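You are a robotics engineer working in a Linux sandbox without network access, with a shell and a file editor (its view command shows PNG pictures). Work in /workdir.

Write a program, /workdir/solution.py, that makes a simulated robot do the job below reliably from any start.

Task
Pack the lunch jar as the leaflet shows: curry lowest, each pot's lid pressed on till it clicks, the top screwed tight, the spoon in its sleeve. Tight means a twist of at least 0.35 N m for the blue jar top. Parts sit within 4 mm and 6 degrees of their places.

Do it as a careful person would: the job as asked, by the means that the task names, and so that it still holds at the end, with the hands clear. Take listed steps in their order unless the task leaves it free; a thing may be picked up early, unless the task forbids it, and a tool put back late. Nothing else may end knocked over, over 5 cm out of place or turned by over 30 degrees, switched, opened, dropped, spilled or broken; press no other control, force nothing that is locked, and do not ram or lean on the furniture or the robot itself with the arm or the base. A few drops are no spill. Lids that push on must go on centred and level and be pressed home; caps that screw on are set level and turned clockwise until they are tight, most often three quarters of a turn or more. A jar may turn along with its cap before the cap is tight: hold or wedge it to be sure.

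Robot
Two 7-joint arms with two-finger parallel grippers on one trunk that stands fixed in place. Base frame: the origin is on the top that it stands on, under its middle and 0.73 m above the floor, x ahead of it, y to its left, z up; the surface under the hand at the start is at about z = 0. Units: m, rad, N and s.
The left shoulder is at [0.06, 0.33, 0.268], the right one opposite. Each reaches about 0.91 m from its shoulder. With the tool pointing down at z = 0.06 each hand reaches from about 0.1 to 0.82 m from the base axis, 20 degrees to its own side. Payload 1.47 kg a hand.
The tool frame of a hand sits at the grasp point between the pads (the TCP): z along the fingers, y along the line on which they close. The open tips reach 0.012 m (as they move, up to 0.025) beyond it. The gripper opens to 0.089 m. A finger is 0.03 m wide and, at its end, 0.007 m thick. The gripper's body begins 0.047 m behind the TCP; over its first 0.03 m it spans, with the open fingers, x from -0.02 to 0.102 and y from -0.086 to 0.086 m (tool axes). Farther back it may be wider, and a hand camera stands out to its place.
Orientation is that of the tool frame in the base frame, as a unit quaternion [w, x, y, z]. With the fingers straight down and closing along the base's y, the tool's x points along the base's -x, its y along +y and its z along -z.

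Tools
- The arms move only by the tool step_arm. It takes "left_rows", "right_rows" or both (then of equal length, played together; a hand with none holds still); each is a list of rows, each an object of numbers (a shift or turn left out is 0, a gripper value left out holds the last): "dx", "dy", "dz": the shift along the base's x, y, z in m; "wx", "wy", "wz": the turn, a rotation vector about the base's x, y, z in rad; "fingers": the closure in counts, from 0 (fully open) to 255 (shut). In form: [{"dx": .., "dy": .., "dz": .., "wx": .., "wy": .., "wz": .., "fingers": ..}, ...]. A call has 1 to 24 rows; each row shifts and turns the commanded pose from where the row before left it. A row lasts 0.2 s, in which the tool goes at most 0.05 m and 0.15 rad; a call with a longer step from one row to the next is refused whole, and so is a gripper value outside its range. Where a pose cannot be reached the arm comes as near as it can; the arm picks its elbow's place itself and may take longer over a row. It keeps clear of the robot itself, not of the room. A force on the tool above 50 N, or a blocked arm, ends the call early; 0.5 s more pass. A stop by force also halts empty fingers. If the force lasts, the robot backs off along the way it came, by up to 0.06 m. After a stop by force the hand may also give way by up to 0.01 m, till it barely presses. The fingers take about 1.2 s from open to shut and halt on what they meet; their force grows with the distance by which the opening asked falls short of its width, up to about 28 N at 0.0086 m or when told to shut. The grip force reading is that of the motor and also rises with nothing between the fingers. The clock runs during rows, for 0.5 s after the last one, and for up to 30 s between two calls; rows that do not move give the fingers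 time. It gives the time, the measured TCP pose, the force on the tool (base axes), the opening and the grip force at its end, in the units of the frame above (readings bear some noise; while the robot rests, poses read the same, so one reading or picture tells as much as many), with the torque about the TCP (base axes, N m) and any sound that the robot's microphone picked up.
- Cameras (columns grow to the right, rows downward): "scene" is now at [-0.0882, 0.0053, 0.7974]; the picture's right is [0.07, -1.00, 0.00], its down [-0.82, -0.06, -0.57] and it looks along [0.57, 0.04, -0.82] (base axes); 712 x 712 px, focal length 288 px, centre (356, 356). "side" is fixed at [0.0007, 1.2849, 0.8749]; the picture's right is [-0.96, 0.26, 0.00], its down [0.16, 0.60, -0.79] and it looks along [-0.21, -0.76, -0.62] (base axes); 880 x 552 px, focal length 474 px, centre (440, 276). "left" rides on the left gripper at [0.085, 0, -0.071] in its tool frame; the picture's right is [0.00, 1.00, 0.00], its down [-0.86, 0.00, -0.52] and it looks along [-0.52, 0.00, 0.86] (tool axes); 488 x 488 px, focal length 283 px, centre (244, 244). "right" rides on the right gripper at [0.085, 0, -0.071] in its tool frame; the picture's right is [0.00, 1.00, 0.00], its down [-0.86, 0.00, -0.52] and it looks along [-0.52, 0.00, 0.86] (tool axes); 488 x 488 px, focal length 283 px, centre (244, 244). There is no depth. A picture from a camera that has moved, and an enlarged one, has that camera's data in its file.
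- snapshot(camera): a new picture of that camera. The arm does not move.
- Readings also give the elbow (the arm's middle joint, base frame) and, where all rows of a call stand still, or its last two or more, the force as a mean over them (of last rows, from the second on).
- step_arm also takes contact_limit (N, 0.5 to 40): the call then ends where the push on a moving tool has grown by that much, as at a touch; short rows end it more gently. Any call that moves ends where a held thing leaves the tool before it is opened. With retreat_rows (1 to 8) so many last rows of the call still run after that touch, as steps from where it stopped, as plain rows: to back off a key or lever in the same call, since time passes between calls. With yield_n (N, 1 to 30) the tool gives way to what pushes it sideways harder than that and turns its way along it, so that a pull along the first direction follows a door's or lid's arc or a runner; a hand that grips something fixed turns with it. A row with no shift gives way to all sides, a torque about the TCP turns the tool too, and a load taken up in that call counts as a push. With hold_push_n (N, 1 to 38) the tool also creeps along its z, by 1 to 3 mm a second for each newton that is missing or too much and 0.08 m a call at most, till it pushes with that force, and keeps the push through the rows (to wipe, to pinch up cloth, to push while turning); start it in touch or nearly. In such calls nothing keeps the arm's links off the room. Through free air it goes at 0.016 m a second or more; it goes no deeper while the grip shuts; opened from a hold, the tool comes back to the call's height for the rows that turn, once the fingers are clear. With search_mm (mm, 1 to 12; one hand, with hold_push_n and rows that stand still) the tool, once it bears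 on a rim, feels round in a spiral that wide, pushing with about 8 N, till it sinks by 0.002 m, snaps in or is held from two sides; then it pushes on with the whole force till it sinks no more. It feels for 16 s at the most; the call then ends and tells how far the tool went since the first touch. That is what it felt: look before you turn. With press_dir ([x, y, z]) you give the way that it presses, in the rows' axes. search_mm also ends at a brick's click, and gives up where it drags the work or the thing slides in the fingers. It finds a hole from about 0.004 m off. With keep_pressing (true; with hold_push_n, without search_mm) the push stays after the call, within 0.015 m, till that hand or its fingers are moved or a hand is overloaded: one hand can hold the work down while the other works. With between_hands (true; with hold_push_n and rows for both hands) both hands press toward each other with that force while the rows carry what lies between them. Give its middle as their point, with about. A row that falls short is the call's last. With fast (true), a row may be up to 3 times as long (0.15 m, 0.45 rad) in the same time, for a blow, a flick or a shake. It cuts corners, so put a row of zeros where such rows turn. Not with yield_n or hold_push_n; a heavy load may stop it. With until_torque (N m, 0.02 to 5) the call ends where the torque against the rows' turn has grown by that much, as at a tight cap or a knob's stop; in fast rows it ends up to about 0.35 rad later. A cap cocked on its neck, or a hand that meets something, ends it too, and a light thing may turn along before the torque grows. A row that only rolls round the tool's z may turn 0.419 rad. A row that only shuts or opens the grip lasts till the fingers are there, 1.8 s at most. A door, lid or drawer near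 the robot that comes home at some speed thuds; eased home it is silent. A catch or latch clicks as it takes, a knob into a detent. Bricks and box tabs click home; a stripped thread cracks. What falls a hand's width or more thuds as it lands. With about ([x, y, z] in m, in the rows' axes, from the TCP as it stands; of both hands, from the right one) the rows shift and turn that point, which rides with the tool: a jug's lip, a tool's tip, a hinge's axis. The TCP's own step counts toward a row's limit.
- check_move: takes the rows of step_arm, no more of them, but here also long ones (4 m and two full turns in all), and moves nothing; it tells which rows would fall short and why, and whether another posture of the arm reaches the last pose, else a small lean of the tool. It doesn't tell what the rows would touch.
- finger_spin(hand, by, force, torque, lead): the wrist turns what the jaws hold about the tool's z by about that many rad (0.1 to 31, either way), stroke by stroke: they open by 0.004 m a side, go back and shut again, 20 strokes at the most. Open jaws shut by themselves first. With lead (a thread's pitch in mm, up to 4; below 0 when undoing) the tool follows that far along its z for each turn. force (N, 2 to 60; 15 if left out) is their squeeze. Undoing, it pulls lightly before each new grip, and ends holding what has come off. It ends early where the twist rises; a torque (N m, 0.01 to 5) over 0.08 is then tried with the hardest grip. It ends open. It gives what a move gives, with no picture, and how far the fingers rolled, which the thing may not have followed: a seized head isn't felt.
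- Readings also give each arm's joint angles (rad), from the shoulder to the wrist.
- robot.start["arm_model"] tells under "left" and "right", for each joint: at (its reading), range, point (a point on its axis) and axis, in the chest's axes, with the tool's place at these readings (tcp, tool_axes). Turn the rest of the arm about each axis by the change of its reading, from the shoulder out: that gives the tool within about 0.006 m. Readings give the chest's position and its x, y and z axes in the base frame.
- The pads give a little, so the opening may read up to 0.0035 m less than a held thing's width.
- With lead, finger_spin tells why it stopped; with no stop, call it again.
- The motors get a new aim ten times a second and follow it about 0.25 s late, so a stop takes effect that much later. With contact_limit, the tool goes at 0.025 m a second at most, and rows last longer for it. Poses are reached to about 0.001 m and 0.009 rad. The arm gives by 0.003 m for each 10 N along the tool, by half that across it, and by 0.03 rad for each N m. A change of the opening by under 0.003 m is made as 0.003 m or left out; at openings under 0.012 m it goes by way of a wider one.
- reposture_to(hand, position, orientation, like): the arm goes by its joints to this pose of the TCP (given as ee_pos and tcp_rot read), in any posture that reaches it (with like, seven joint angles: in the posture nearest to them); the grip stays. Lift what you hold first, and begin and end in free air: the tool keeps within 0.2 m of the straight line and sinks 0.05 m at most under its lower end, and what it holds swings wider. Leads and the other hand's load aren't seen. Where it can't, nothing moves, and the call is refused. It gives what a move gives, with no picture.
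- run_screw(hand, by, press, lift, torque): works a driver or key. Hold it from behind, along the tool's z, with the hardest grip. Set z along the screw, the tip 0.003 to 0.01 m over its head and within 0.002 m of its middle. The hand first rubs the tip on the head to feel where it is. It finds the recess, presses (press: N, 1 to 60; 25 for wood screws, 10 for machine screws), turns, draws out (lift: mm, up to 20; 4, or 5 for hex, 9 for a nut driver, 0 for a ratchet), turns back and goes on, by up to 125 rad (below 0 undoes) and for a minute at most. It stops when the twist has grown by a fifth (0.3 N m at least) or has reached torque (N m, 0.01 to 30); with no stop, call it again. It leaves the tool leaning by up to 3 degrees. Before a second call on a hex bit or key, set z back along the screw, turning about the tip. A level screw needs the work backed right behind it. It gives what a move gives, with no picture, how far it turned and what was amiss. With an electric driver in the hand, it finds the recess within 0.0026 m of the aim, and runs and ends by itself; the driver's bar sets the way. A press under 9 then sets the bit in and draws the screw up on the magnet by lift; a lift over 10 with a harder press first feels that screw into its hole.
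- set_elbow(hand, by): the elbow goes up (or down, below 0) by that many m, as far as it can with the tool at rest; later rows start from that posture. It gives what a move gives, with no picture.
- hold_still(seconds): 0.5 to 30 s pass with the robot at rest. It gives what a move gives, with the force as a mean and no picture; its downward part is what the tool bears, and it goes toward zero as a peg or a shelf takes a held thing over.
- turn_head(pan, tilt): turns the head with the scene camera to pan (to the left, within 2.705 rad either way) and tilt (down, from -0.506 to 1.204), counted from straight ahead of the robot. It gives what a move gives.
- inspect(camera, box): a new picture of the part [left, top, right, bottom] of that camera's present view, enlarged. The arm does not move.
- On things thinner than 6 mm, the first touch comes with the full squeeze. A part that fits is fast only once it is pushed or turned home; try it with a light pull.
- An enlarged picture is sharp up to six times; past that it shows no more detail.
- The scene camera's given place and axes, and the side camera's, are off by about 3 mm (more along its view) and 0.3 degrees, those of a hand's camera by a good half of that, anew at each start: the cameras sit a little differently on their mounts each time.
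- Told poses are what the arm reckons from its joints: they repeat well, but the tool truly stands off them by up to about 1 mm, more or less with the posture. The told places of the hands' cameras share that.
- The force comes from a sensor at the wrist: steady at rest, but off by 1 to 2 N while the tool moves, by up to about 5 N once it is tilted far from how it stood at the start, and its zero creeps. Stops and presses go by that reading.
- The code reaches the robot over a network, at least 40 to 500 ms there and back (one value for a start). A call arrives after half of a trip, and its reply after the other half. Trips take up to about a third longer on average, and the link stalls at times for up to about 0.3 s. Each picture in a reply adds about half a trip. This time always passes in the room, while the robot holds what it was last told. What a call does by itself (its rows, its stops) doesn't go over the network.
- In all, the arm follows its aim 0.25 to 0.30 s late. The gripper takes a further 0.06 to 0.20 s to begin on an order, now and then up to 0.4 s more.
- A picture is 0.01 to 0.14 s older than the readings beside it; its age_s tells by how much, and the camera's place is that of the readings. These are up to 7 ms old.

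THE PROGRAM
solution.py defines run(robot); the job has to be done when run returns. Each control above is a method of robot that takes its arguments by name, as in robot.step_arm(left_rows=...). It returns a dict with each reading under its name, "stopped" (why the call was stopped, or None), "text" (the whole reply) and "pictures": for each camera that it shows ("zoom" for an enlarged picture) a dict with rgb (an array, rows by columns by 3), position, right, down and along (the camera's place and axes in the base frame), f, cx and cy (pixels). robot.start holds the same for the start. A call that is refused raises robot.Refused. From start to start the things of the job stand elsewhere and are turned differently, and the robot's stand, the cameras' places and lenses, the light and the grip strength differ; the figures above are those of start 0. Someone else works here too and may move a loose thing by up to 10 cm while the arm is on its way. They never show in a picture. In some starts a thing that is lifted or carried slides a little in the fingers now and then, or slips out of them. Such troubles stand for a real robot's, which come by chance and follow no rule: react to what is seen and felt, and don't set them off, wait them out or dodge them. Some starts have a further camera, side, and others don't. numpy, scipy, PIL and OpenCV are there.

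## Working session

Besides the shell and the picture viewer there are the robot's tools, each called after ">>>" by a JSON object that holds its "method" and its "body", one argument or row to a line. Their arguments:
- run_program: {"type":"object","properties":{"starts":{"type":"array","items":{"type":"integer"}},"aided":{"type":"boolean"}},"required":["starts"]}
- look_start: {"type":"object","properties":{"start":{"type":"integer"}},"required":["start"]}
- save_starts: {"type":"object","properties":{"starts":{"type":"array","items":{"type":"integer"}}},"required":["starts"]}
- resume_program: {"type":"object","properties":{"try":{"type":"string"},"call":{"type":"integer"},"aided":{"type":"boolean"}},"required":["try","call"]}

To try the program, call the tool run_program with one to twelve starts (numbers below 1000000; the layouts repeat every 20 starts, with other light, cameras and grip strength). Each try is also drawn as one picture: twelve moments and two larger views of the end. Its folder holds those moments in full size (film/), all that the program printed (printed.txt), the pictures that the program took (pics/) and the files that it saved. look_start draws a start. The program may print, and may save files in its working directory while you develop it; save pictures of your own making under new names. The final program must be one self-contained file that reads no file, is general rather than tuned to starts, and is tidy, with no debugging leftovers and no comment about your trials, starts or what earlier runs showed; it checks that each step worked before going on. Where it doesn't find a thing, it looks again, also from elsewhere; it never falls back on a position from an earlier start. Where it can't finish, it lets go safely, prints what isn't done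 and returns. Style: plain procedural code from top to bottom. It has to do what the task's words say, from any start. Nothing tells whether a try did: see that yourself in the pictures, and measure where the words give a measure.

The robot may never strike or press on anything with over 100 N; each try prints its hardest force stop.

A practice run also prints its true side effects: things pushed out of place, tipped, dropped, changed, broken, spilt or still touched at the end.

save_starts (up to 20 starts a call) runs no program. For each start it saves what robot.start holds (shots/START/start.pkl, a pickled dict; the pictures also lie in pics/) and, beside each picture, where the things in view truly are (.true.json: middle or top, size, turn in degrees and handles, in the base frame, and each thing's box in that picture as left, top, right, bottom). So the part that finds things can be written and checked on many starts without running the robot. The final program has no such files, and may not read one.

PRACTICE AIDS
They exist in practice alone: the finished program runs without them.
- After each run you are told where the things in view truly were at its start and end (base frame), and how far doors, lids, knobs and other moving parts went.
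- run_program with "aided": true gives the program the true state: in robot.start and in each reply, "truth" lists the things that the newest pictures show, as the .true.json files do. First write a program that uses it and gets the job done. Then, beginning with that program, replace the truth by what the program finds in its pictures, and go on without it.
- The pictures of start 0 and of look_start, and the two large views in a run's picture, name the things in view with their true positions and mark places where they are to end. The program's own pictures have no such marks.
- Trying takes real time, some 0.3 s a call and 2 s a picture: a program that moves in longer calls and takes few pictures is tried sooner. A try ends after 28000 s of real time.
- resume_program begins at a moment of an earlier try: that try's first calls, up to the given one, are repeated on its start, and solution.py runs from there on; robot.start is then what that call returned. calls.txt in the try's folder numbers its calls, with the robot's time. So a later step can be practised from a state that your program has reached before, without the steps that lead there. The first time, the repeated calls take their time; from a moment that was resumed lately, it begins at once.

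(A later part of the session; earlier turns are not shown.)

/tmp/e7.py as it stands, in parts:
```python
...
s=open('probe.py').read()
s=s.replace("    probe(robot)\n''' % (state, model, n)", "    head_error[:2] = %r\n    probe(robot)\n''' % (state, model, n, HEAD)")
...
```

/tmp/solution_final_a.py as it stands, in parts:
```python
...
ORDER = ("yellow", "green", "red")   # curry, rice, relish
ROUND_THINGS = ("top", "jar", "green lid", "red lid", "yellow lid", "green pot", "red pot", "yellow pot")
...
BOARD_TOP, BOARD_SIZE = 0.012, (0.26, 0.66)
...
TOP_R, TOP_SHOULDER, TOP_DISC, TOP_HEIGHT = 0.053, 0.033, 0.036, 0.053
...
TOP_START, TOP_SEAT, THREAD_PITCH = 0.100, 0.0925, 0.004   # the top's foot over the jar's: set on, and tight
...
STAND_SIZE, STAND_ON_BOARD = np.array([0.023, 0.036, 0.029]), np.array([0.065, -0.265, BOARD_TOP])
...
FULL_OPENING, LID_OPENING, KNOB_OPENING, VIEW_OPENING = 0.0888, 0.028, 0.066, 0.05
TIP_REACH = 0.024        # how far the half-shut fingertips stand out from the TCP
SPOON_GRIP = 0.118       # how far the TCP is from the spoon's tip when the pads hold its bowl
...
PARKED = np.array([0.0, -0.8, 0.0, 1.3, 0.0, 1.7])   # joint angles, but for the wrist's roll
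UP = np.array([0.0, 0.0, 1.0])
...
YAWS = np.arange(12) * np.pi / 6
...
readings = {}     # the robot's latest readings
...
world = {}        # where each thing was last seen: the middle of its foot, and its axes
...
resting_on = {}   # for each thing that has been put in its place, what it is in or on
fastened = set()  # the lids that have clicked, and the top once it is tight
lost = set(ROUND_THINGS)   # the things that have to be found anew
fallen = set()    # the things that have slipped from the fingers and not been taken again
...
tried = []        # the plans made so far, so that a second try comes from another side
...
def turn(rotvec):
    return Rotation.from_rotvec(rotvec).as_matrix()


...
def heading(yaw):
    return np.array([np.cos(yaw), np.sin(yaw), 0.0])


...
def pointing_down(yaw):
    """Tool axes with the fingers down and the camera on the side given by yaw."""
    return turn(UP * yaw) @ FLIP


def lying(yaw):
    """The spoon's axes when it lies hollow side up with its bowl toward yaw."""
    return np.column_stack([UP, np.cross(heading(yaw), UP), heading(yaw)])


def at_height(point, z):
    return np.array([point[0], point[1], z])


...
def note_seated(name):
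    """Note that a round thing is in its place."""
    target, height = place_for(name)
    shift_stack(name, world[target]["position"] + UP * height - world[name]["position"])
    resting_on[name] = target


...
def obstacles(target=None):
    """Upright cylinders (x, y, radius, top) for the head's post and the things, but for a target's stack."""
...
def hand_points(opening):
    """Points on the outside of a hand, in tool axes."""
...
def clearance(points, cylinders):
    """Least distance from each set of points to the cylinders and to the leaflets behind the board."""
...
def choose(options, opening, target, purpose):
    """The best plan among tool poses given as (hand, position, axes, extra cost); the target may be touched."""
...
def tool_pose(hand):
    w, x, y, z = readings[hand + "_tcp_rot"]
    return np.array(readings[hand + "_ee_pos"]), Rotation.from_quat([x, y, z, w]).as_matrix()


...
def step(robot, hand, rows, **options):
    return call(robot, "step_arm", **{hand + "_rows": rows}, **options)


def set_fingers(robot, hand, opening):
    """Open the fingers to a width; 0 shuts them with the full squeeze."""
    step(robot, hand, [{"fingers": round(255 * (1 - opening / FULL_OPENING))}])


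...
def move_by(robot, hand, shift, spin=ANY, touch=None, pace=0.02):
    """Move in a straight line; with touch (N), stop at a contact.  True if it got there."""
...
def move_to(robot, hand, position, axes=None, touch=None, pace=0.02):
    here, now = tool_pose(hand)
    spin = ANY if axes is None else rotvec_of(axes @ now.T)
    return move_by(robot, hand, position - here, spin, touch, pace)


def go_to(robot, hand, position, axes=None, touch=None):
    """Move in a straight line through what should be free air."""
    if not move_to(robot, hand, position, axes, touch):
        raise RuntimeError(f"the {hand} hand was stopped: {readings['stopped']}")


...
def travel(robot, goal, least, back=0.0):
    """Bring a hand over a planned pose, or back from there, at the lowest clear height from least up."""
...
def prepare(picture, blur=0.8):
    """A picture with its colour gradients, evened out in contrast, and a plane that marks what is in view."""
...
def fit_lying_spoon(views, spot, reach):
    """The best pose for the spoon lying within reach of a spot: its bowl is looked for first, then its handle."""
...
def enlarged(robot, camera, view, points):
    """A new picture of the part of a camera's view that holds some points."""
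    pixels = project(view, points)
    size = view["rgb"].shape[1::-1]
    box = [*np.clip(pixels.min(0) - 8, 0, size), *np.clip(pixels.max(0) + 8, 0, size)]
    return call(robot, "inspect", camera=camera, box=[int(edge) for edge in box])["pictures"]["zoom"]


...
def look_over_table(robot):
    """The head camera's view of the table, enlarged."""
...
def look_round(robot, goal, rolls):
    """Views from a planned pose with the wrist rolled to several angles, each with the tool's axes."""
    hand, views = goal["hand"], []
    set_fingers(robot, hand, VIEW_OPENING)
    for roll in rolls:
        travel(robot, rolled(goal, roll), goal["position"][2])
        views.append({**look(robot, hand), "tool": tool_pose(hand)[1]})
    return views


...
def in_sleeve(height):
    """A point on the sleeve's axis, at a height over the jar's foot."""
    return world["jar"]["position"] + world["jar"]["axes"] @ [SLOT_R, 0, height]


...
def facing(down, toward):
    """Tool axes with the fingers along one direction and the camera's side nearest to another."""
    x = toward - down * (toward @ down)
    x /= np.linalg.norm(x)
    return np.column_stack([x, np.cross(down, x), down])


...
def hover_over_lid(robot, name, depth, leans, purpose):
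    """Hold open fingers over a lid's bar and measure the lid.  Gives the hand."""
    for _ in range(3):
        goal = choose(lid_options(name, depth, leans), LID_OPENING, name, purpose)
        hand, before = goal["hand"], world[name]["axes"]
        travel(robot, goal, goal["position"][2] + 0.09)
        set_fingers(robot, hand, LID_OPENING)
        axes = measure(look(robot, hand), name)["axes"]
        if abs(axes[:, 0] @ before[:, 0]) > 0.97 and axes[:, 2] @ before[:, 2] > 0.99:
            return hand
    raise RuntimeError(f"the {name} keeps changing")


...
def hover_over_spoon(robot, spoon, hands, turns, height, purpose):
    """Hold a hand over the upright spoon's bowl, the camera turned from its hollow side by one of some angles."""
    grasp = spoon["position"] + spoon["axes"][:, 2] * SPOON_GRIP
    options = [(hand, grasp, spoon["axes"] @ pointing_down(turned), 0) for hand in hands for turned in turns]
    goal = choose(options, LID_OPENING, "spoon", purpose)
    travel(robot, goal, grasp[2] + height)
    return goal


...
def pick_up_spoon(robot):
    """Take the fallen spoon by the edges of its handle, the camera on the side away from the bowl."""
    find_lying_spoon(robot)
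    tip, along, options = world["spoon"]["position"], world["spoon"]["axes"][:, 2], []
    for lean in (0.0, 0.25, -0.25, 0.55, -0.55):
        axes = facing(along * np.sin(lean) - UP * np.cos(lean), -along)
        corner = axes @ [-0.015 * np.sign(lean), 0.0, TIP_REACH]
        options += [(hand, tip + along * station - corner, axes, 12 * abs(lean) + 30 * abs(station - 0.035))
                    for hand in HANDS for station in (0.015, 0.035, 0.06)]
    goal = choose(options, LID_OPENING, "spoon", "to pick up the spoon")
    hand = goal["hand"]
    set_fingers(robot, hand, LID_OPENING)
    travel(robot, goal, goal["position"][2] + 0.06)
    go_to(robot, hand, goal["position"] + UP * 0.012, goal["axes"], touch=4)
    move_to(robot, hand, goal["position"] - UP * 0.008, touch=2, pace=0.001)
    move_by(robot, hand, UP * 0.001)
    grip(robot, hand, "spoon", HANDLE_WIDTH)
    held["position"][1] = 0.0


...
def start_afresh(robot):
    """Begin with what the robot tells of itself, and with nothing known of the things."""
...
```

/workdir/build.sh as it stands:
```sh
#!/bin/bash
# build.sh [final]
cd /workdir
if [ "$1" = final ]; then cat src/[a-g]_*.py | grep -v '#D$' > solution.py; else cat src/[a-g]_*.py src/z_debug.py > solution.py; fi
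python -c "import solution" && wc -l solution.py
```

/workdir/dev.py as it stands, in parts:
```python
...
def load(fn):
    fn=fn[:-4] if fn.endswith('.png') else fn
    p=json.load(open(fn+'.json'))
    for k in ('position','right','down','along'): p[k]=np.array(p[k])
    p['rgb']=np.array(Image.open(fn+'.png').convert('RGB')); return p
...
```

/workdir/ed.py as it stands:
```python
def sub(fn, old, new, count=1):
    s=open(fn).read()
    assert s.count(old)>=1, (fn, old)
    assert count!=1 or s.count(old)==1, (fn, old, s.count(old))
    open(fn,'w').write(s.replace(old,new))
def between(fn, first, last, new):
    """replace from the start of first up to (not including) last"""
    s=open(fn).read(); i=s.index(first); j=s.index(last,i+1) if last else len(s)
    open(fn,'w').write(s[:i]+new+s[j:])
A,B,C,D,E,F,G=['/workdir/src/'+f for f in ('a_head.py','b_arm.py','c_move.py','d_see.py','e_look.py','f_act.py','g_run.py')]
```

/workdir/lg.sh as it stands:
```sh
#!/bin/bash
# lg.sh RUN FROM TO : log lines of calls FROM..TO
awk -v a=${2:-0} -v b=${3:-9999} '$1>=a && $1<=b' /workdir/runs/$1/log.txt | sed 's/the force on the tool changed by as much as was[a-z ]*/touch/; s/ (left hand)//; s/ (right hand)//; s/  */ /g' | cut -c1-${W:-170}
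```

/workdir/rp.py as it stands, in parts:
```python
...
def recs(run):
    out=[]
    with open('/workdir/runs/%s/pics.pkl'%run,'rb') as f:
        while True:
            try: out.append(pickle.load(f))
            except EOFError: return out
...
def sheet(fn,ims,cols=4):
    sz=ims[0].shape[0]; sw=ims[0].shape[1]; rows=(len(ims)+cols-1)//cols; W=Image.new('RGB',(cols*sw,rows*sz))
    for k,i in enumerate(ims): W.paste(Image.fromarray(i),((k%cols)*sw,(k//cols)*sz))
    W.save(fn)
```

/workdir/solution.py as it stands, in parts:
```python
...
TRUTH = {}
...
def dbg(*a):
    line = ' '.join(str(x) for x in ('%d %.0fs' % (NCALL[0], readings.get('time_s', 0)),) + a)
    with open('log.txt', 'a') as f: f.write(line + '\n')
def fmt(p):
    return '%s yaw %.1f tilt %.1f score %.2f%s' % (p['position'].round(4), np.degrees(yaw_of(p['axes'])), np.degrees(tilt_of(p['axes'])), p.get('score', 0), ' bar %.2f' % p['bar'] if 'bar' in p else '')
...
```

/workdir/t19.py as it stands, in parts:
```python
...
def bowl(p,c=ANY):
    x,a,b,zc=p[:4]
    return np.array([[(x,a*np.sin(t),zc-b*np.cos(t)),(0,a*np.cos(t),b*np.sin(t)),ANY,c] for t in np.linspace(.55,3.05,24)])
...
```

```bash
cd /workdir && cp /tmp/solution_final_a.py solution.py && W=260 ./lg.sh 055_start289 271 400 | head -40; cat > t_289.py <<'E'
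exec(open('rp.py').read())
start=pickle.load(open('/workdir/shots/0/start.pkl','rb'))
def setup(jar, yaw, board):
    start_afresh(type('R',(),{'start':start}))
    for h in HANDS: readings[h+'_joint angles']=list(np.append(PARKED,0))
    for name in ROUND_THINGS:
        world[name] = {'position': np.array([*jar, BOARD_TOP]), 'axes': np.eye(3)}
    world['jar']['axes'] = turn(UP * np.radians(yaw))
    for c in ORDER:
        note_seated(c + ' lid'); note_seated(c + ' pot'); fastened.add(c + ' lid')
    note_seated('top'); fastened.add('top'); world['top']['position'][2] = BOARD_TOP + TOP_SEAT
    b = {'position': np.array([*board, 0.0]), 'axes': np.eye(3)}
    world['board'] = {**b, 'back': board[0] + BOARD_SIZE[0] / 2 + 0.03}
    world['stand'] = {'position': b['position'] + STAND_ON_BOARD, 'axes': turn(-UP * np.pi / 2)}
if __name__=='__main__':
    setup((0.2655,0.099),-91,(0.3,0.1))
    views=[]
    for n in ('333_left','335_left'):
        j=json.load(open('runs/054_start289/pics/%s.json'%n)); j['rgb']=np.array(Image.open('runs/054_start289/pics/%s.png'%n).convert('RGB'))
        views.append(prepare(j))
    spoon=fit_lying_spoon(views,np.array([.363,.051,0]),.08); print(fmt(spoon), spoon['axes'][:,2])
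    along = spoon["axes"][:, 2]
    over = turn(UP * np.pi * (along[2] < -0.02))
    world["spoon"] = {"position": spoon["position"] - UP * 0.002, "axes": lying(np.arctan2(along[1], along[0])) @ over}
    tip, along, options = world["spoon"]["position"], world["spoon"]["axes"][:, 2], []
    for lean in (0.0, 0.25, -0.25, 0.55, -0.55):
        axes = facing(along * np.sin(lean) - UP * np.cos(lean), -along)
        corner = axes @ [-0.015 * np.sign(lean), 0.0, TIP_REACH]
        options += [(hand, tip + along * station - corner, axes, 12 * abs(lean) + 30 * abs(station - 0.035))
                    for hand in HANDS for station in (0.015, 0.035, 0.06)]
    for k in range(4):
        goal = choose(options, LID_OPENING, "spoon", "to pick up the spoon")
        P=goal['position']+hand_points(LID_OPENING)@goal['axes'].T
        print(goal['position'], 'room %.4f'%clearance(P[None],obstacles('spoon'))[0], 'top axis in tool', (world['top']['position']+UP*TOP_DISC-goal['position'])@goal['axes'])
E
python t_289.py
```

```text
274 600s found top [0.2631 0.095 0.1045] yaw 0.0 tilt 0.0 score 0.98 
274 600s plan None left 0.3 [ 0.86 -0.54 0. 2.58 -0. 1.11 -0.73] tilt 0
277 606s measure top [0.2633 0.0939 0.107 ] yaw 0.0 tilt 0.0 score 0.93 moved [ 0.2 -1.1 2.5] 
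277 606s sheathed [0.2675 0.0367 0.024 ] yaw -91.0 tilt 1.9 score 0.23 
277 606s plan None left 0.0 [ 0.86 -0.54 0. 2.57 -0. 1.11 -0.73] tilt 0
280 610s measure top [0.2636 0.0938 0.1072] yaw 0.0 tilt 0.0 score 0.94 moved [ 0.2 -0.1 0.2] 
280 610s sleeve [0.2636 0.0943 0.012 ] yaw -91.0 tilt 0.0 score 0.60 
280 610s plan to see the stand right 0.5 [ 0.5 -0.26 0. 2.62 0. 0.78 1.77] tilt 0
285 621s spoon [ 0.365 -0.165 0.012] yaw -90.1 tilt 5.8 score 0.09 
288 623s plan None right 0.8 [ 1.13 -0.01 0. 1.76 -0. 1.39 1.13] tilt 0
291 633s plan None left 0.2 [ 0.14 -0.95 0. 2.47 -0. 1.62 0.14] tilt 0
294 643s plan None right 0.4 [ 0.28 -0.65 0.4 2.27 0.24 1.49 0.58] tilt 0
297 652s plan to look for the spoon right 0.2 [ 0.35 -0.7 0. 2.66 0. 1.18 0.35] tilt 0
302 667s lying 0.80 [ 0.371 -0.195 0.0279] yaw -142.4 tilt 77.4 score 0.70 slope -12.5 
302 667s plan to pick up the spoon right 1.4 [ 0.37 -0.25 0. 2.91 0. 0.48 -0.26] tilt 0
306 682s down [-0. -0. -0.0081] [0.3, -0.3, 0.2]
309 687s TROUBLE the fingers did not close on the spoon
315 696s found top [0.2616 0.0947 0.1072] yaw 0.0 tilt 0.0 score 0.97 
315 696s plan None left 0.4 [ 0.86 -0.55 0. 2.58 -0. 1.11 -0.73] tilt 0
318 702s measure top [0.2635 0.094 0.107 ] yaw 0.0 tilt 0.0 score 0.94 moved [ 1.9 -0.7 -0.2] 
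318 702s sheathed [0.2557 0.0359 0.024 ] yaw -91.0 tilt 3.8 score 0.22 
318 702s plan None left 0.0 [ 0.86 -0.54 0. 2.57 -0. 1.11 -0.73] tilt 0
321 705s measure top [0.2634 0.0939 0.1072] yaw 0.0 tilt 0.0 score 0.95 moved [-0.1 -0.1 0.2] 
321 705s sleeve [0.2634 0.0945 0.012 ] yaw -90.9 tilt 0.0 score 0.66 
321 705s plan to see the stand left 2.9 [ 1.02 0.47 0. 1.7 -0. 0.97 -0.55] tilt 0
324 709s spoon [ 0.365 -0.165 0.012] yaw -90.0 tilt 1.9 score 0.12 
327 711s plan to look for the spoon right 3.2 [ 0.34 -0.68 0. 2.65 0. 1.17 -0.18] tilt 0
334 732s lying 0.82 [ 0.3762 -0.2033 0.0242] yaw -149.7 tilt 80.3 score 0.68 slope -9.6 
334 732s plan to pick up the spoon right 2.6 [ 0.36 -0.15 0. 2.83 0. 0.46 -0.16] tilt 0
338 748s down [ 0.0001 0.0002 -0.0092] [0.2, 0.0, 0.3]
340 751s plan to hold the spoon upright right 0.4 [ 0.56 -0.38 0. 2.83 2.54 0.97 0.37] tilt 90
343 761s plan to take the spoon left 0.3 [ 0.77 -0.01 0. 1.68 0. 1.47 0.25] tilt 0
345 768s step_arm ['stopped in row 4: touch'] [0.4013, 0.0008, 0.3892] [0.4, -0.4, 0.3] 0.0279
345 768s STOP left at [0.4013 0.0008 0.3892] goal [0.4006 0.0003 0.358 ] axes [[0.866, -0.5, 0.001], [-0.5, -0.866, 0.002], [-0.001, -0.002, -1.0]] F [0.4, -0.4, 0.3] T [0.04, 0.04, 0.02] w 0.0279 top [0.2634 0.0939 0.1072]
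349 770s TROUBLE the left hand was stopped: stopped in row 4: touch; the commanded pose now lies on the row's line, as far along as the tool got
352 783s step_arm ['stopped in row 17: touch'] [0.3466, -0.2204, 0.0395] [0.1, -0.2, 0.7] 0.0136
[0.3191 0.0081 0.0158] yaw 44.8 tilt 82.2 score 0.89 [ 0.7064  0.6946 -0.1366]
plan to pick up the spoon left 10.3 [ 0.47  0.34  0.    2.28  0.72  0.85 -2.47] tilt 32
[0.3799 0.0679 0.0265] room 0.0140 top axis in tool [ 0.1106  0.1024 -0.066 ]
plan to pick up the spoon right 12.3 [ 0.35  1.04  0.8   1.35 -0.53  1.58 -2.71] tilt 32
[0.3799 0.0679 0.0265] room 0.0140 top axis in tool [ 0.1106  0.1024 -0.066 ]
plan to pick up the spoon left 17.8 [ 0.47  0.34  0.    2.28  0.72  0.85 -2.47] tilt 32
[0.3799 0.0679 0.0265] room 0.0140 top axis in tool [ 0.1106  0.1024 -0.066 ]
plan to pick up the spoon right 19.8 [ 0.35  1.04  0.8   1.35 -0.53  1.58 -2.71] tilt 32
[0.3799 0.0679 0.0265] room 0.0140 top axis in tool [ 0.1106  0.1024 -0.066 ]
```

```bash
cd /workdir && python - <<'E'
exec(open('rp.py').read())
R=recs('055_start289')
print([(r['n'],r['camera']) for r in R])
ims=[]
for n in (332,334,348,349):
    r=[r for r in R if r['n']==n]
    if r:
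        i=Image.fromarray(np.asarray(r[0]['pic']['rgb'])[...,:3].astype('u1')); i.thumbnail((488,488)); W=Image.new('RGB',(488,488)); W.paste(i); ims.append(np.array(W))
sheet('o.png',ims,2)
E
```

```text
[(273, 'scene'), (274, 'scene'), (277, 'left'), (280, 'left'), (285, 'right'), (287, 'scene'), (288, 'scene'), (291, 'right'), (294, 'left'), (297, 'right'), (300, 'right'), (302, 'right'), (314, 'scene'), (315, 'scene'), (318, 'left'), (321, 'left'), (324, 'left'), (326, 'scene'), (327, 'scene'), (332, 'right'), (334, 'right'), (347, 'scene'), (348, 'scene'), (349, 'left')]
```

View /workdir/o.png

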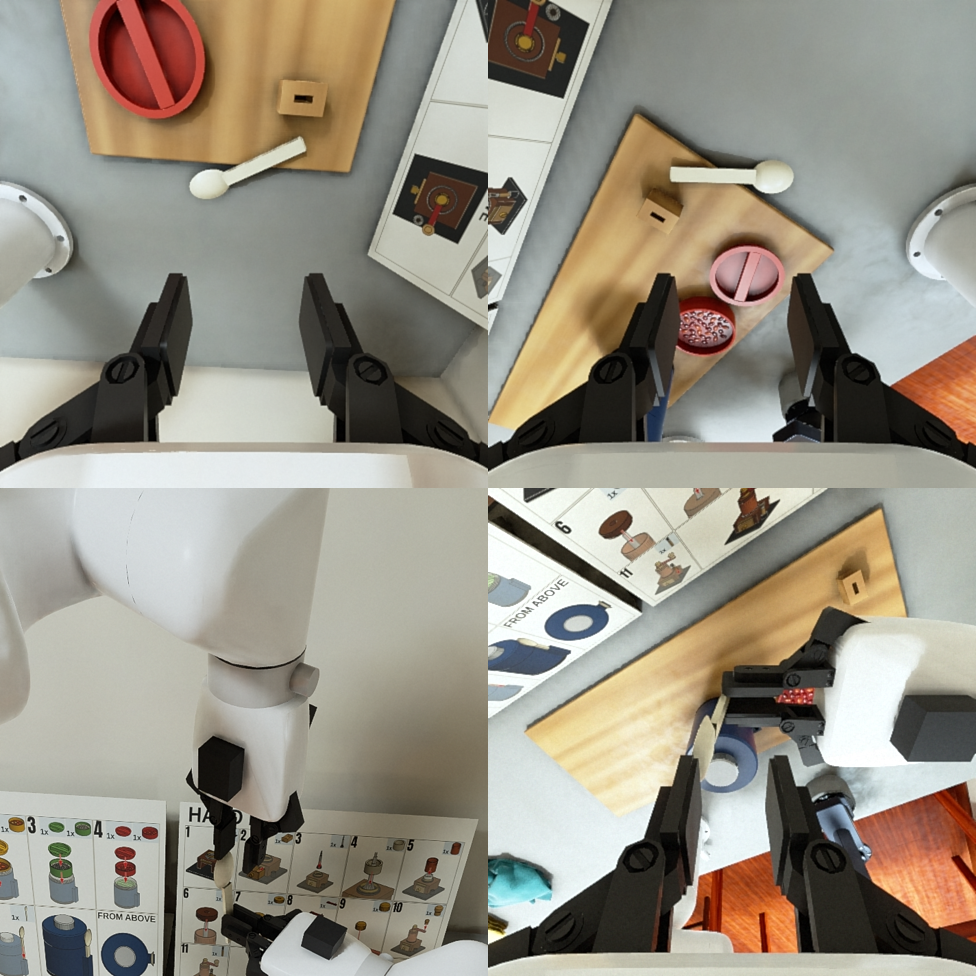

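```bash
cd /workdir
cp /tmp/solution_final_a.py solution_a_backup.txt
python - <<'E'
from ed import *
sub(F,"corner = axes @ [-0.015 * np.sign(lean), 0.0, TIP_REACH]","corner = axes @ [0.015 * np.sign(lean), 0.0, TIP_REACH]")
sub(F,'move_to(robot, hand, goal["position"] - UP * 0.008, touch=2, pace=0.001)','move_to(robot, hand, goal["position"] - UP * 0.018, touch=2, pace=0.001)')
sub(F,'''    set_fingers(robot, hand, LID_OPENING)
    goal = hover_over_spoon(''','''    set_fingers(robot, hand, VIEW_OPENING)
    goal = hover_over_spoon(''')
sub(F,'''    goal = choose(options, LID_OPENING, "spoon", purpose)
    travel(robot, goal, grasp[2] + height)''','''    goal = choose(options, VIEW_OPENING, "spoon", purpose)
    travel(robot, goal, grasp[2] + height)''')
E
cat > tail_spoon.py <<'E'


import random
DROPS = 4
_run, _look_round = run, look_round
def look_round(robot, goal, rolls):
    """test only: also record enlarged views of the lying spoon"""
    if goal["purpose"] != "to look for the spoon":
        return _look_round(robot, goal, rolls)
    views = []
    for roll in rolls:
        views += _look_round(robot, goal, [roll])
        spot = at_height(goal["position"], BOARD_TOP)
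        dbg("ZOOM", spot)
        enlarged(robot, goal["hand"], views[-1], spot + 0.07 * np.array([heading(a) for a in YAWS]))
    return views
def drop_spoon(robot):
    """test only: draw the spoon from the sleeve and let it fall somewhere on its usual way"""
    lowest = TOP_SEAT + TOP_DISC + 0.004 + TIP_REACH - SPOON_GRIP
    spoon = {"position": in_sleeve(lowest), "axes": world["jar"]["axes"]}
    options = [(hand, spoon["position"] + UP * SPOON_GRIP, spoon["axes"] @ pointing_down(t), 0) for hand in HANDS for t in (np.pi / 2, -np.pi / 2)]
    goal = choose(options, 0.02, "jar", None)
    hand = goal["hand"]
    set_fingers(robot, hand, 0.02)
    travel(robot, goal, goal["position"][2] + 0.05)
    go_to(robot, hand, goal["position"], goal["axes"])
    set_fingers(robot, hand, 0.0)
    go_to(robot, hand, goal["position"] + UP * 0.085)
    share = random.choice([0.0, 0.1, 0.2, 0.4, 0.7, 0.9])
    way = world["stand"]["position"] - spoon["position"]
    place = at_height(spoon["position"] + share * way + 0.012 * spoon["axes"][:, 0], goal["position"][2] + 0.085)
    move_by(robot, hand, place - tool_pose(hand)[0], UP * random.uniform(-0.5, 0.5))
    speed = random.uniform(0, 0.012) * heading(np.arctan2(-way[1], -way[0]) + random.uniform(-1.5, 1.5))
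    row = {"dx": float(speed[0]), "dy": float(speed[1])}
    step(robot, hand, [{"fingers": 210, **row}, row, row, row])
    dbg("LET FALL", share, tool_pose(hand)[0])
    del resting_on["spoon"]
    world["spoon"] = {"position": at_height(tool_pose(hand)[0], BOARD_TOP), "axes": np.eye(3)}
    lost.add("spoon"); fallen.add("spoon"); del tried[:]
def run(robot):
    global start_afresh
    _run(robot)
    start_afresh = lambda robot: None
    random.seed(int(1e4 * sum(robot.start["left_joint angles"]) + 1e7 * robot.start["pictures"]["scene"]["rgb"].mean()))
    for k in range(DROPS):
        if "spoon" not in resting_on:
            break
        drop_spoon(robot)
        _run(robot)
        look_over_table(robot)
        s, j = TRUTH.get("lunch spoon"), TRUTH.get("lunch jar")
        dbg("RESULT", "spoon" in resting_on, s and (s["centre"], s["yaw"], s["tilt"]), j and j["yaw"])
E
./build.sh && cat tail_spoon.py >> solution.py && python -c "import solution"
```

```text
1548 solution.py
```

>>> {"method": "run_program", "body": {
  "starts": [300,301,302,303,304,305,306,307,308,309,310,311],
  "aided": true
}}

```text
start 300: the program ran to its end; ended at 1083 s after 615 calls; force stops 0; side effects: none; picture: runs/056_start300/film.png
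truly, at the start (base frame, m): lunch jar middle [0.265, -0.007, 0.064], turned -90.0 degrees; yellow curry pot middle [0.235, 0.125, 0.032], turned -90.0 degrees; green rice pot middle [0.355, 0.134, 0.03], turned 89.0 degrees; red relish pot middle [0.235, -0.145, 0.025], turned -90.0 degrees; lunch spoon middle [0.365, -0.264, 0.076], turned -90.0 degrees; yellow pot lid middle [0.235, 0.25, 0.019], turned -90.0 degrees; green pot lid middle [0.371, 0.268, 0.019], turned 39.0 degrees; red pot lid middle [0.235, -0.268, 0.019], turned -90.0 degrees; blue jar top middle [0.379, -0.156, 0.039], turned 175.0 degrees; hand mill leaflet middle [0.577, -0.22, 0.133], turned -90.0 degrees; beech board middle [0.3, 0.0, 0.021], turned -90.0 degrees; lunch jar leaflet middle [0.567, 0.284, 0.133], turned -92.0 degrees
truly, at the end (base frame, m): lunch jar middle [0.265, -0.005, 0.064], turned -90.0 degrees; yellow curry pot middle [0.265, 0.003, 0.04], turned -91.0 degrees; green rice pot middle [0.265, 0.002, 0.082], turned -36.0 degrees; red relish pot middle [0.265, 0.001, 0.117], turned -90.0 degrees; lunch spoon middle [0.265, -0.057, 0.088], turned -90.0 degrees; yellow pot lid middle [0.265, 0.003, 0.057], turned -91.0 degrees; green pot lid middle [0.265, 0.002, 0.097], turned -91.0 degrees; red pot lid middle [0.265, 0.001, 0.128], turned -90.0 degrees; blue jar top middle [0.265, 0.002, 0.131], turned -148.0 degrees
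Trouble: the green lid is not where it was
Trouble: reposture_to was refused: it found no way there; nothing moved
Trouble: reposture_to was refused: it found no way there; nothing moved
Trouble: reposture_to was refused: it found no way there; nothing moved

start 301: the program ran to its end; ended at 945 s after 534 calls; force stops 1, the hardest at 74 N; side effects: none; picture: runs/056_start301/film.png
truly, at the start (base frame, m): lunch jar middle [0.339, -0.062, 0.064], turned -165.0 degrees; yellow curry pot middle [0.235, 0.075, 0.032], turned -90.0 degrees; green rice pot middle [0.415, 0.067, 0.03], turned 93.0 degrees; red relish pot middle [0.235, -0.195, 0.025], turned -90.0 degrees; lunch spoon middle [0.365, -0.314, 0.076], turned -90.0 degrees; yellow pot lid middle [0.245, 0.252, 0.019], turned 59.0 degrees; green pot lid middle [0.414, 0.243, 0.019], turned -91.0 degrees; red pot lid middle [0.267, -0.351, 0.019], turned 6.0 degrees; blue jar top middle [0.391, -0.198, 0.039], turned -84.0 degrees; hand mill leaflet middle [0.577, -0.27, 0.133], turned -90.0 degrees; lunch jar leaflet middle [0.577, 0.17, 0.133], turned -90.0 degrees; beech board middle [0.3, -0.05, 0.021], turned -90.0 degrees
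truly, at the end (base frame, m): lunch jar middle [0.342, -0.062, 0.064], turned -170.0 degrees; yellow curry pot middle [0.349, -0.061, 0.04], turned -145.0 degrees; green rice pot middle [0.349, -0.06, 0.082], turned 39.0 degrees; red relish pot middle [0.349, -0.061, 0.117], turned 27.0 degrees; lunch spoon middle [0.356, -0.143, 0.015], turned -151.0 degrees; yellow pot lid middle [0.349, -0.061, 0.057], turned 10.0 degrees; green pot lid middle [0.349, -0.06, 0.097], turned -174.0 degrees; red pot lid middle [0.349, -0.061, 0.127], turned 177.0 degrees; blue jar top middle [0.349, -0.061, 0.131], turned -87.0 degrees
Trouble: the top is not where it was
Trouble: reposture_to was refused: it found no way there; nothing moved
Trouble: reposture_to was refused: it found no way there; nothing moved
Trouble: reposture_to was refused: it found no way there; nothing moved
Trouble: reposture_to was refused: it found no way there; nothing moved
Trouble: the fingers did not close on the spoon
Trouble: reposture_to was refused: it found no way there; nothing moved
Trouble: reposture_to was refused: it found no way there; nothing moved
Trouble: reposture_to was refused: it found no way there; nothing moved
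Trouble: reposture_to was refused: it found no way there; nothing moved
Trouble: the right arm was stopped: stopped (right hand): the force on the tool passed its limit at 74 N (the readings a
Not done: put the spoon in its sleeve

start 302: the program ran to its end; ended at 988 s after 554 calls; force stops 0; side effects: none; picture: runs/056_start302/film.png
truly, at the start (base frame, m): lunch jar middle [0.315, 0.043, 0.064], turned -90.0 degrees; yellow curry pot middle [0.285, 0.175, 0.032], turned -90.0 degrees; green rice pot middle [0.442, 0.078, 0.03], turned -24.0 degrees; red relish pot middle [0.285, -0.095, 0.025], turned -90.0 degrees; lunch spoon middle [0.415, -0.214, 0.076], turned -90.0 degrees; yellow pot lid middle [0.23, 0.286, 0.019], turned -170.0 degrees; green pot lid middle [0.457, 0.282, 0.019], turned 90.0 degrees; red pot lid middle [0.207, -0.223, 0.016], turned -79.0 degrees; blue jar top middle [0.439, -0.121, 0.039], turned -171.0 degrees; hand mill leaflet middle [0.627, -0.17, 0.133], turned -90.0 degrees; beech board middle [0.35, 0.05, 0.021], turned -90.0 degrees; lunch jar leaflet middle [0.629, 0.314, 0.133], turned -90.0 degrees
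truly, at the end (base frame, m): lunch jar middle [0.315, 0.044, 0.064], turned -91.0 degrees; yellow curry pot middle [0.316, 0.051, 0.04], turned -92.0 degrees; green rice pot middle [0.317, 0.051, 0.082], turned -146.0 degrees; red relish pot middle [0.316, 0.05, 0.118], turned -92.0 degrees; lunch spoon middle [0.314, -0.008, 0.088], turned -91.0 degrees; green pot lid middle [0.316, 0.051, 0.098], turned -92.0 degrees; red pot lid middle [0.316, 0.05, 0.128], turned -92.0 degrees; blue jar top middle [0.315, 0.051, 0.131], turned -138.0 degrees

start 303: the program ran to its end; ended at 1146 s after 604 calls; force stops 0; side effects: none; picture: runs/056_start303/film.png
truly, at the start (base frame, m): lunch jar middle [0.313, 0.042, 0.064], turned -90.0 degrees; yellow curry pot middle [0.283, 0.174, 0.032], turned -90.0 degrees; green rice pot middle [0.448, 0.077, 0.03], turned -123.0 degrees; red relish pot middle [0.283, -0.096, 0.025], turned -90.0 degrees; lunch spoon middle [0.413, -0.215, 0.076], turned -90.0 degrees; yellow pot lid middle [0.266, 0.316, 0.019], turned -124.0 degrees; green pot lid middle [0.443, 0.361, 0.019], turned -137.0 degrees; red pot lid middle [0.236, -0.262, 0.019], turned -139.0 degrees; blue jar top middle [0.413, -0.096, 0.039], turned -90.0 degrees; lunch jar leaflet middle [0.627, 0.27, 0.133], turned -90.0 degrees; hand mill leaflet middle [0.627, -0.17, 0.133], turned -90.0 degrees; beech board middle [0.348, 0.049, 0.021], turned -90.0 degrees
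truly, at the end (base frame, m): lunch jar middle [0.313, 0.043, 0.064], turned -92.0 degrees; yellow curry pot middle [0.313, 0.051, 0.04], turned -91.0 degrees; green rice pot middle [0.314, 0.05, 0.082], turned 146.0 degrees; red relish pot middle [0.314, 0.05, 0.117], turned -91.0 degrees; lunch spoon middle [0.359, -0.014, 0.015], turned 53.0 degrees; yellow pot lid middle [0.313, 0.051, 0.057], turned -91.0 degrees; green pot lid middle [0.314, 0.05, 0.097], turned 89.0 degrees; red pot lid middle [0.314, 0.05, 0.127], turned 89.0 degrees; blue jar top middle [0.313, 0.05, 0.131], turned -56.0 degrees
Trouble: reposture_to was refused: it found no way there; nothing moved
Trouble: reposture_to was refused: it found no way there; nothing moved
Trouble: reposture_to was refused: it found no way there; nothing moved
Trouble: reposture_to was refused: it found no way there; nothing moved
Trouble: reposture_to was refused: it found no way there; nothing moved
Trouble: reposture_to was refused: it found no way there; nothing moved
Trouble: reposture_to was refused: it found no way there; nothing moved
Trouble: reposture_to was refused: it found no way there; nothing moved
Trouble: reposture_to was refused: it found no way there; nothing moved
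Trouble: reposture_to was refused: it found no way there; nothing moved
Not done: put the spoon in its sleeve

start 304: the program ran to its end; ended at 1298 s after 712 calls; force stops 0; side effects: none; picture: runs/056_start304/film.png
truly, at the start (base frame, m): lunch jar middle [0.265, 0.043, 0.064], turned -90.0 degrees; yellow curry pot middle [0.235, 0.175, 0.032], turned -90.0 degrees; green rice pot middle [0.398, 0.194, 0.03], turned -52.0 degrees; red relish pot middle [0.235, -0.095, 0.025], turned -90.0 degrees; lunch spoon middle [0.365, -0.214, 0.076], turned -90.0 degrees; yellow pot lid middle [0.228, 0.311, 0.019], turned 86.0 degrees; green pot lid middle [0.345, 0.334, 0.019], turned 12.0 degrees; red pot lid middle [0.24, -0.253, 0.019], turned -141.0 degrees; blue jar top middle [0.365, -0.095, 0.039], turned -90.0 degrees; lunch jar leaflet middle [0.577, 0.27, 0.133], turned -90.0 degrees; hand mill leaflet middle [0.577, -0.17, 0.133], turned -90.0 degrees; beech board middle [0.3, 0.05, 0.021], turned -90.0 degrees
truly, at the end (base frame, m): lunch jar middle [0.264, 0.044, 0.064], turned -91.0 degrees; yellow curry pot middle [0.264, 0.052, 0.04], turned -91.0 degrees; green rice pot middle [0.264, 0.051, 0.082], turned -84.0 degrees; red relish pot middle [0.265, 0.05, 0.117], turned 179.0 degrees; lunch spoon middle [0.318, -0.011, 0.015], turned 66.0 degrees; yellow pot lid middle [0.264, 0.052, 0.057], turned 89.0 degrees; green pot lid middle [0.264, 0.051, 0.097], turned -91.0 degrees; red pot lid middle [0.265, 0.05, 0.127], turned 89.0 degrees; blue jar top middle [0.264, 0.051, 0.131], turned -53.0 degrees
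Trouble: reposture_to was refused: it found no way there; nothing moved
Trouble: reposture_to was refused: it found no way there; nothing moved
Trouble: reposture_to was refused: it found no way there; nothing moved
Trouble: reposture_to was refused: it found no way there; nothing moved
Trouble: reposture_to was refused: it found no way there; nothing moved
Trouble: reposture_to was refused: it found no way there; nothing moved
Trouble: reposture_to was refused: it found no way there; nothing moved
Trouble: reposture_to was refused: it found no way there; nothing moved
Trouble: reposture_to was refused: it found no way there; nothing moved
Trouble: the left hand has no clear way
Trouble: reposture_to was refused: it found no way there; nothing moved
Trouble: reposture_to was refused: it found no way there; nothing moved
Not done: put the spoon in its sleeve

start 305: the program ran to its end; ended at 921 s after 530 calls; force stops 0; side effects: none; picture: runs/056_start305/film.png
truly, at the start (base frame, m): lunch jar middle [0.315, -0.057, 0.064], turned -90.0 degrees; yellow curry pot middle [0.285, 0.075, 0.032], turned -90.0 degrees; green rice pot middle [0.448, -0.055, 0.03], turned -158.0 degrees; red relish pot middle [0.285, -0.195, 0.025], turned -90.0 degrees; lunch spoon middle [0.415, -0.314, 0.076], turned -90.0 degrees; yellow pot lid middle [0.319, 0.247, 0.019], turned -19.0 degrees; green pot lid middle [0.444, 0.274, 0.019], turned 91.0 degrees; red pot lid middle [0.306, -0.352, 0.019], turned -147.0 degrees; blue jar top middle [0.415, -0.195, 0.039], turned -90.0 degrees; hand mill leaflet middle [0.627, -0.27, 0.133], turned -90.0 degrees; beech board middle [0.35, -0.05, 0.021], turned -90.0 degrees; lunch jar leaflet middle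 [0.627, 0.214, 0.133], turned -92.0 degrees
truly, at the end (base frame, m): lunch jar middle [0.315, -0.056, 0.064], turned -90.0 degrees; yellow curry pot middle [0.315, -0.049, 0.04], turned -90.0 degrees; green rice pot middle [0.316, -0.05, 0.082], turned 112.0 degrees; red relish pot middle [0.316, -0.049, 0.117], turned -90.0 degrees; lunch spoon middle [0.076, -0.148, 0.003], turned 104.0 degrees; yellow pot lid middle [0.315, -0.049, 0.057], turned 89.0 degrees; green pot lid middle [0.316, -0.05, 0.097], turned -90.0 degrees; red pot lid middle [0.316, -0.049, 0.127], turned -90.0 degrees; blue jar top middle [0.315, -0.049, 0.131], turned -56.0 degrees
Trouble: the green lid slipped from the fingers
Trouble: no hand has room to look
Trouble: the spoon is not in its sleeve
Trouble: reposture_to was refused: it found no way there; nothing moved
Trouble: the spoon slipped from the fingers
Trouble: the left hand has no clear way
Trouble: the left hand has no clear way
Trouble: the left hand has no clear way
Trouble: the left hand has no clear way
Trouble: the left hand has no clear way
Trouble: the left hand has no clear way
Not done: put the spoon in its sleeve

start 306: the program ran to its end; ended at 1146 s after 559 calls; force stops 0; side effects: none; picture: runs/056_start306/film.png
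truly, at the start (base frame, m): lunch jar middle [0.312, -0.067, 0.064], turned -91.0 degrees; yellow curry pot middle [0.283, 0.065, 0.032], turned -91.0 degrees; green rice pot middle [0.445, 0.105, 0.03], turned -15.0 degrees; red relish pot middle [0.28, -0.205, 0.025], turned -91.0 degrees; lunch spoon middle [0.409, -0.325, 0.076], turned -91.0 degrees; yellow pot lid middle [0.247, 0.183, 0.019], turned -158.0 degrees; green pot lid middle [0.413, 0.23, 0.019], turned 87.0 degrees; red pot lid middle [0.326, -0.369, 0.019], turned -173.0 degrees; blue jar top middle [0.453, -0.122, 0.039], turned -87.0 degrees; beech board middle [0.347, -0.06, 0.021], turned -91.0 degrees; hand mill leaflet middle [0.627, -0.27, 0.133], turned -90.0 degrees; lunch jar leaflet middle [0.627, 0.215, 0.133], turned -90.0 degrees
truly, at the end (base frame, m): lunch jar middle [0.312, -0.066, 0.064], turned -92.0 degrees; yellow curry pot middle [0.311, -0.058, 0.04], turned -94.0 degrees; green rice pot middle [0.312, -0.059, 0.082], turned -168.0 degrees; red relish pot middle [0.312, -0.059, 0.117], turned -63.0 degrees; lunch spoon middle [0.31, -0.117, 0.088], turned -92.0 degrees; yellow pot lid middle [0.311, -0.058, 0.057], turned -93.0 degrees; green pot lid middle [0.312, -0.059, 0.097], turned -93.0 degrees; red pot lid middle [0.312, -0.059, 0.128], turned -93.0 degrees; blue jar top middle [0.312, -0.059, 0.131], turned -53.0 degrees
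Trouble: no hand has room to look
Trouble: no hand has room to look
Trouble: no hand has room to look
Trouble: no hand has room to look

start 307: the program ran to its end; ended at 1843 s after 870 calls; force stops 0; side effects: none; picture: runs/056_start307/film.png
truly, at the start (base frame, m): lunch jar middle [0.315, -0.057, 0.064], turned -90.0 degrees; yellow curry pot middle [0.285, 0.075, 0.032], turned -90.0 degrees; green rice pot middle [0.441, 0.071, 0.03], turned -90.0 degrees; red relish pot middle [0.285, -0.195, 0.025], turned -90.0 degrees; lunch spoon middle [0.415, -0.314, 0.076], turned -90.0 degrees; yellow pot lid middle [0.278, 0.263, 0.019], turned -35.0 degrees; green pot lid middle [0.436, 0.261, 0.019], turned -164.0 degrees; red pot lid middle [0.294, -0.365, 0.019], turned 39.0 degrees; blue jar top middle [0.439, -0.216, 0.039], turned 70.0 degrees; hand mill leaflet middle [0.627, -0.27, 0.133], turned -90.0 degrees; lunch jar leaflet middle [0.606, 0.205, 0.133], turned -89.0 degrees; beech board middle [0.35, -0.05, 0.021], turned -90.0 degrees
truly, at the end (base frame, m): lunch jar middle [0.315, -0.055, 0.064], turned -92.0 degrees; yellow curry pot middle [0.316, -0.049, 0.04], turned -122.0 degrees; green rice pot middle [0.316, -0.048, 0.082], turned -7.0 degrees; red relish pot middle [0.315, -0.048, 0.117], turned -92.0 degrees; lunch spoon middle [0.323, -0.119, 0.073], turned -95.0 degrees; yellow pot lid middle [0.316, -0.049, 0.057], turned 88.0 degrees; green pot lid middle [0.316, -0.048, 0.097], turned -92.0 degrees; red pot lid middle [0.315, -0.048, 0.127], turned 88.0 degrees; blue jar top middle [0.315, -0.048, 0.131], turned 102.0 degrees
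Trouble: the yellow lid slipped from the fingers
Trouble: the spoon is not to be seen
Trouble: the spoon is not to be seen
Trouble: the spoon is not to be seen
Trouble: the spoon is not to be seen
Trouble: the spoon is not to be seen
Trouble: the spoon is not to be seen
Trouble: the spoon is not to be seen
Trouble: the spoon is not to be seen
Trouble: the jar's sleeve is not to be seen
Trouble: the spoon is not to be seen
Not done: put the spoon in its sleeve

start 308: the program ran to its end; ended at 1247 s after 655 calls; force stops 0; side effects: none; picture: runs/056_start308/film.png
truly, at the start (base frame, m): lunch jar middle [0.315, -0.007, 0.064], turned -90.0 degrees; yellow curry pot middle [0.285, 0.125, 0.032], turned -90.0 degrees; green rice pot middle [0.451, 0.082, 0.03], turned -156.0 degrees; red relish pot middle [0.289, -0.168, 0.025], turned 164.0 degrees; lunch spoon middle [0.415, -0.264, 0.076], turned -90.0 degrees; yellow pot lid middle [0.278, 0.265, 0.019], turned -100.0 degrees; green pot lid middle [0.457, 0.286, 0.019], turned 162.0 degrees; red pot lid middle [0.26, -0.293, 0.019], turned -81.0 degrees; blue jar top middle [0.45, -0.064, 0.039], turned 93.0 degrees; hand mill leaflet middle [0.627, -0.22, 0.133], turned -90.0 degrees; beech board middle [0.35, 0.0, 0.021], turned -90.0 degrees; lunch jar leaflet middle [0.627, 0.22, 0.133], turned -90.0 degrees
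truly, at the end (base frame, m): lunch jar middle [0.315, -0.007, 0.064], turned -88.0 degrees; yellow curry pot middle [0.314, 0.001, 0.04], turned -88.0 degrees; green rice pot middle [0.316, 0.0, 0.082], turned 175.0 degrees; red relish pot middle [0.315, 0.0, 0.117], turned 136.0 degrees; lunch spoon middle [0.318, -0.058, 0.088], turned -88.0 degrees; yellow pot lid middle [0.314, 0.001, 0.057], turned -88.0 degrees; green pot lid middle [0.316, 0.0, 0.097], turned 91.0 degrees; red pot lid middle [0.315, 0.0, 0.127], turned -88.0 degrees; blue jar top middle [0.315, 0.0, 0.131], turned 130.0 degrees
Trouble: the red lid is not where it was
Trouble: reposture_to was refused: it found no way there; nothing moved
Trouble: reposture_to was refused: it found no way there; nothing moved
Trouble: reposture_to was refused: it found no way there; nothing moved
Trouble: reposture_to was refused: it found no way there; nothing moved

start 309: the program ran to its end; ended at 1486 s after 711 calls; force stops 0; side effects: none; picture: runs/056_start309/film.png
truly, at the start (base frame, m): lunch jar middle [0.265, 0.093, 0.064], turned -90.0 degrees; yellow curry pot middle [0.235, 0.225, 0.032], turned -90.0 degrees; green rice pot middle [0.4, 0.202, 0.03], turned -145.0 degrees; red relish pot middle [0.235, -0.045, 0.025], turned -90.0 degrees; lunch spoon middle [0.365, -0.164, 0.076], turned -90.0 degrees; yellow pot lid middle [0.201, 0.408, 0.019], turned -54.0 degrees; green pot lid middle [0.341, 0.417, 0.019], turned -61.0 degrees; red pot lid middle [0.272, -0.182, 0.019], turned -69.0 degrees; blue jar top middle [0.365, -0.045, 0.039], turned -90.0 degrees; hand mill leaflet middle [0.577, -0.12, 0.133], turned -90.0 degrees; lunch jar leaflet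 middle [0.577, 0.32, 0.133], turned -90.0 degrees; beech board middle [0.3, 0.1, 0.021], turned -90.0 degrees
truly, at the end (base frame, m): lunch jar middle [0.267, 0.093, 0.064], turned -93.0 degrees; yellow curry pot middle [0.268, 0.1, 0.04], turned -64.0 degrees; green rice pot middle [0.267, 0.1, 0.082], turned -119.0 degrees; red relish pot middle [0.268, 0.1, 0.117], turned -124.0 degrees; lunch spoon middle [0.19, -0.031, 0.019], turned -104.0 degrees; yellow pot lid middle [0.268, 0.1, 0.057], turned 87.0 degrees; green pot lid middle [0.267, 0.1, 0.097], turned -94.0 degrees; red pot lid middle [0.268, 0.1, 0.127], turned -94.0 degrees; blue jar top middle [0.267, 0.1, 0.131], turned -59.0 degrees
Trouble: the spoon is not to be seen
Trouble: the spoon is not to be seen
Trouble: the spoon is not to be seen
Trouble: the spoon is not to be seen
Trouble: the spoon is not to be seen
Trouble: the spoon is not to be seen
Trouble: the spoon is not to be seen
Trouble: the spoon is not to be seen
Trouble: the spoon is not to be seen
Trouble: the spoon is not to be seen
Not done: put the spoon in its sleeve

start 310: the program ran to its end; ended at 982 s after 585 calls; force stops 0; side effects: none; picture: runs/056_start310/film.png
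truly, at the start (base frame, m): lunch jar middle [0.343, -0.048, 0.064], turned -87.0 degrees; yellow curry pot middle [0.283, 0.092, 0.032], turned -89.0 degrees; green rice pot middle [0.413, 0.094, 0.03], turned -89.0 degrees; red relish pot middle [0.287, -0.178, 0.025], turned -89.0 degrees; lunch spoon middle [0.419, -0.296, 0.076], turned -89.0 degrees; yellow pot lid middle [0.282, 0.217, 0.019], turned -89.0 degrees; green pot lid middle [0.432, 0.249, 0.019], turned 108.0 degrees; red pot lid middle [0.216, -0.301, 0.017], turned -121.0 degrees; blue jar top middle [0.417, -0.176, 0.039], turned -89.0 degrees; hand mill leaflet middle [0.627, -0.27, 0.133], turned -90.0 degrees; beech board middle [0.35, -0.032, 0.021], turned -89.0 degrees; lunch jar leaflet middle [0.611, 0.186, 0.133], turned -92.0 degrees
truly, at the end (base frame, m): lunch jar middle [0.343, -0.048, 0.064], turned -87.0 degrees; yellow curry pot middle [0.342, -0.041, 0.04], turned 152.0 degrees; green rice pot middle [0.342, -0.04, 0.082], turned -147.0 degrees; lunch spoon middle [0.445, -0.264, 0.015], turned -14.0 degrees; yellow pot lid middle [0.342, -0.041, 0.057], turned 91.0 degrees; green pot lid middle [0.342, -0.04, 0.097], turned 92.0 degrees; blue jar top middle [0.342, -0.041, 0.131], turned -53.0 degrees
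Trouble: the spoon slipped from the fingers
Trouble: no hand has room to look
Trouble: the fingers did not close on the spoon
Trouble: the left hand was stopped: stopped in row 5 (left hand): the force on the tool changed by as much as was asked;
Trouble: reposture_to was refused: it found no way there; nothing moved
Trouble: the fingers did not close on the spoon
Trouble: the spoon slipped from the fingers
Trouble: the spoon slipped from the fingers
Trouble: the fingers did not close on the spoon
Trouble: the fingers did not close on the spoon
Trouble: the right hand was stopped: stopped in row 3 (right hand): the force on the tool changed by as much as was aske
Trouble: the fingers did not close on the spoon
Not done: put the spoon in its sleeve

start 311: the program ran to its end; ended at 1138 s after 638 calls; force stops 0; side effects: none; picture: runs/056_start311/film.png
truly, at the start (base frame, m): lunch jar middle [0.338, 0.064, 0.064], turned 8.0 degrees; yellow curry pot middle [0.289, 0.185, 0.032], turned -90.0 degrees; green rice pot middle [0.419, 0.184, 0.03], turned -90.0 degrees; red relish pot middle [0.287, -0.085, 0.025], turned -90.0 degrees; lunch spoon middle [0.416, -0.206, 0.076], turned -90.0 degrees; yellow pot lid middle [0.266, 0.341, 0.019], turned 140.0 degrees; green pot lid middle [0.404, 0.305, 0.019], turned 166.0 degrees; red pot lid middle [0.212, -0.213, 0.017], turned 23.0 degrees; blue jar top middle [0.417, -0.086, 0.039], turned -90.0 degrees; lunch jar leaflet middle [0.625, 0.3, 0.133], turned -88.0 degrees; hand mill leaflet middle [0.627, -0.17, 0.133], turned -90.0 degrees; beech board middle [0.353, 0.059, 0.021], turned -90.0 degrees
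truly, at the end (base frame, m): lunch jar middle [0.337, 0.067, 0.064], turned 4.0 degrees; yellow curry pot middle [0.331, 0.066, 0.04], turned 152.0 degrees; green rice pot middle [0.33, 0.066, 0.083], turned -58.0 degrees; red relish pot middle [0.33, 0.066, 0.118], turned -86.0 degrees; lunch spoon middle [0.399, 0.152, 0.015], turned -87.0 degrees; yellow pot lid middle [0.331, 0.066, 0.058], turned -175.0 degrees; green pot lid middle [0.33, 0.066, 0.098], turned -175.0 degrees; red pot lid middle [0.33, 0.066, 0.128], turned 5.0 degrees; blue jar top middle [0.33, 0.066, 0.131], turned -61.0 degrees
Trouble: no hand has room to pick up the spoon
Trouble: no hand has room to pick up the spoon
Trouble: no hand has room to pick up the spoon
Trouble: no hand has room to pick up the spoon
Trouble: no hand has room to pick up the spoon
Trouble: no hand has room to pick up the spoon
Trouble: no hand has room to pick up the spoon
Trouble: no hand has room to pick up the spoon
Trouble: no hand has room to pick up the spoon
Trouble: no hand has room to pick up the spoon
Not done: put the spoon in its sleeve
```

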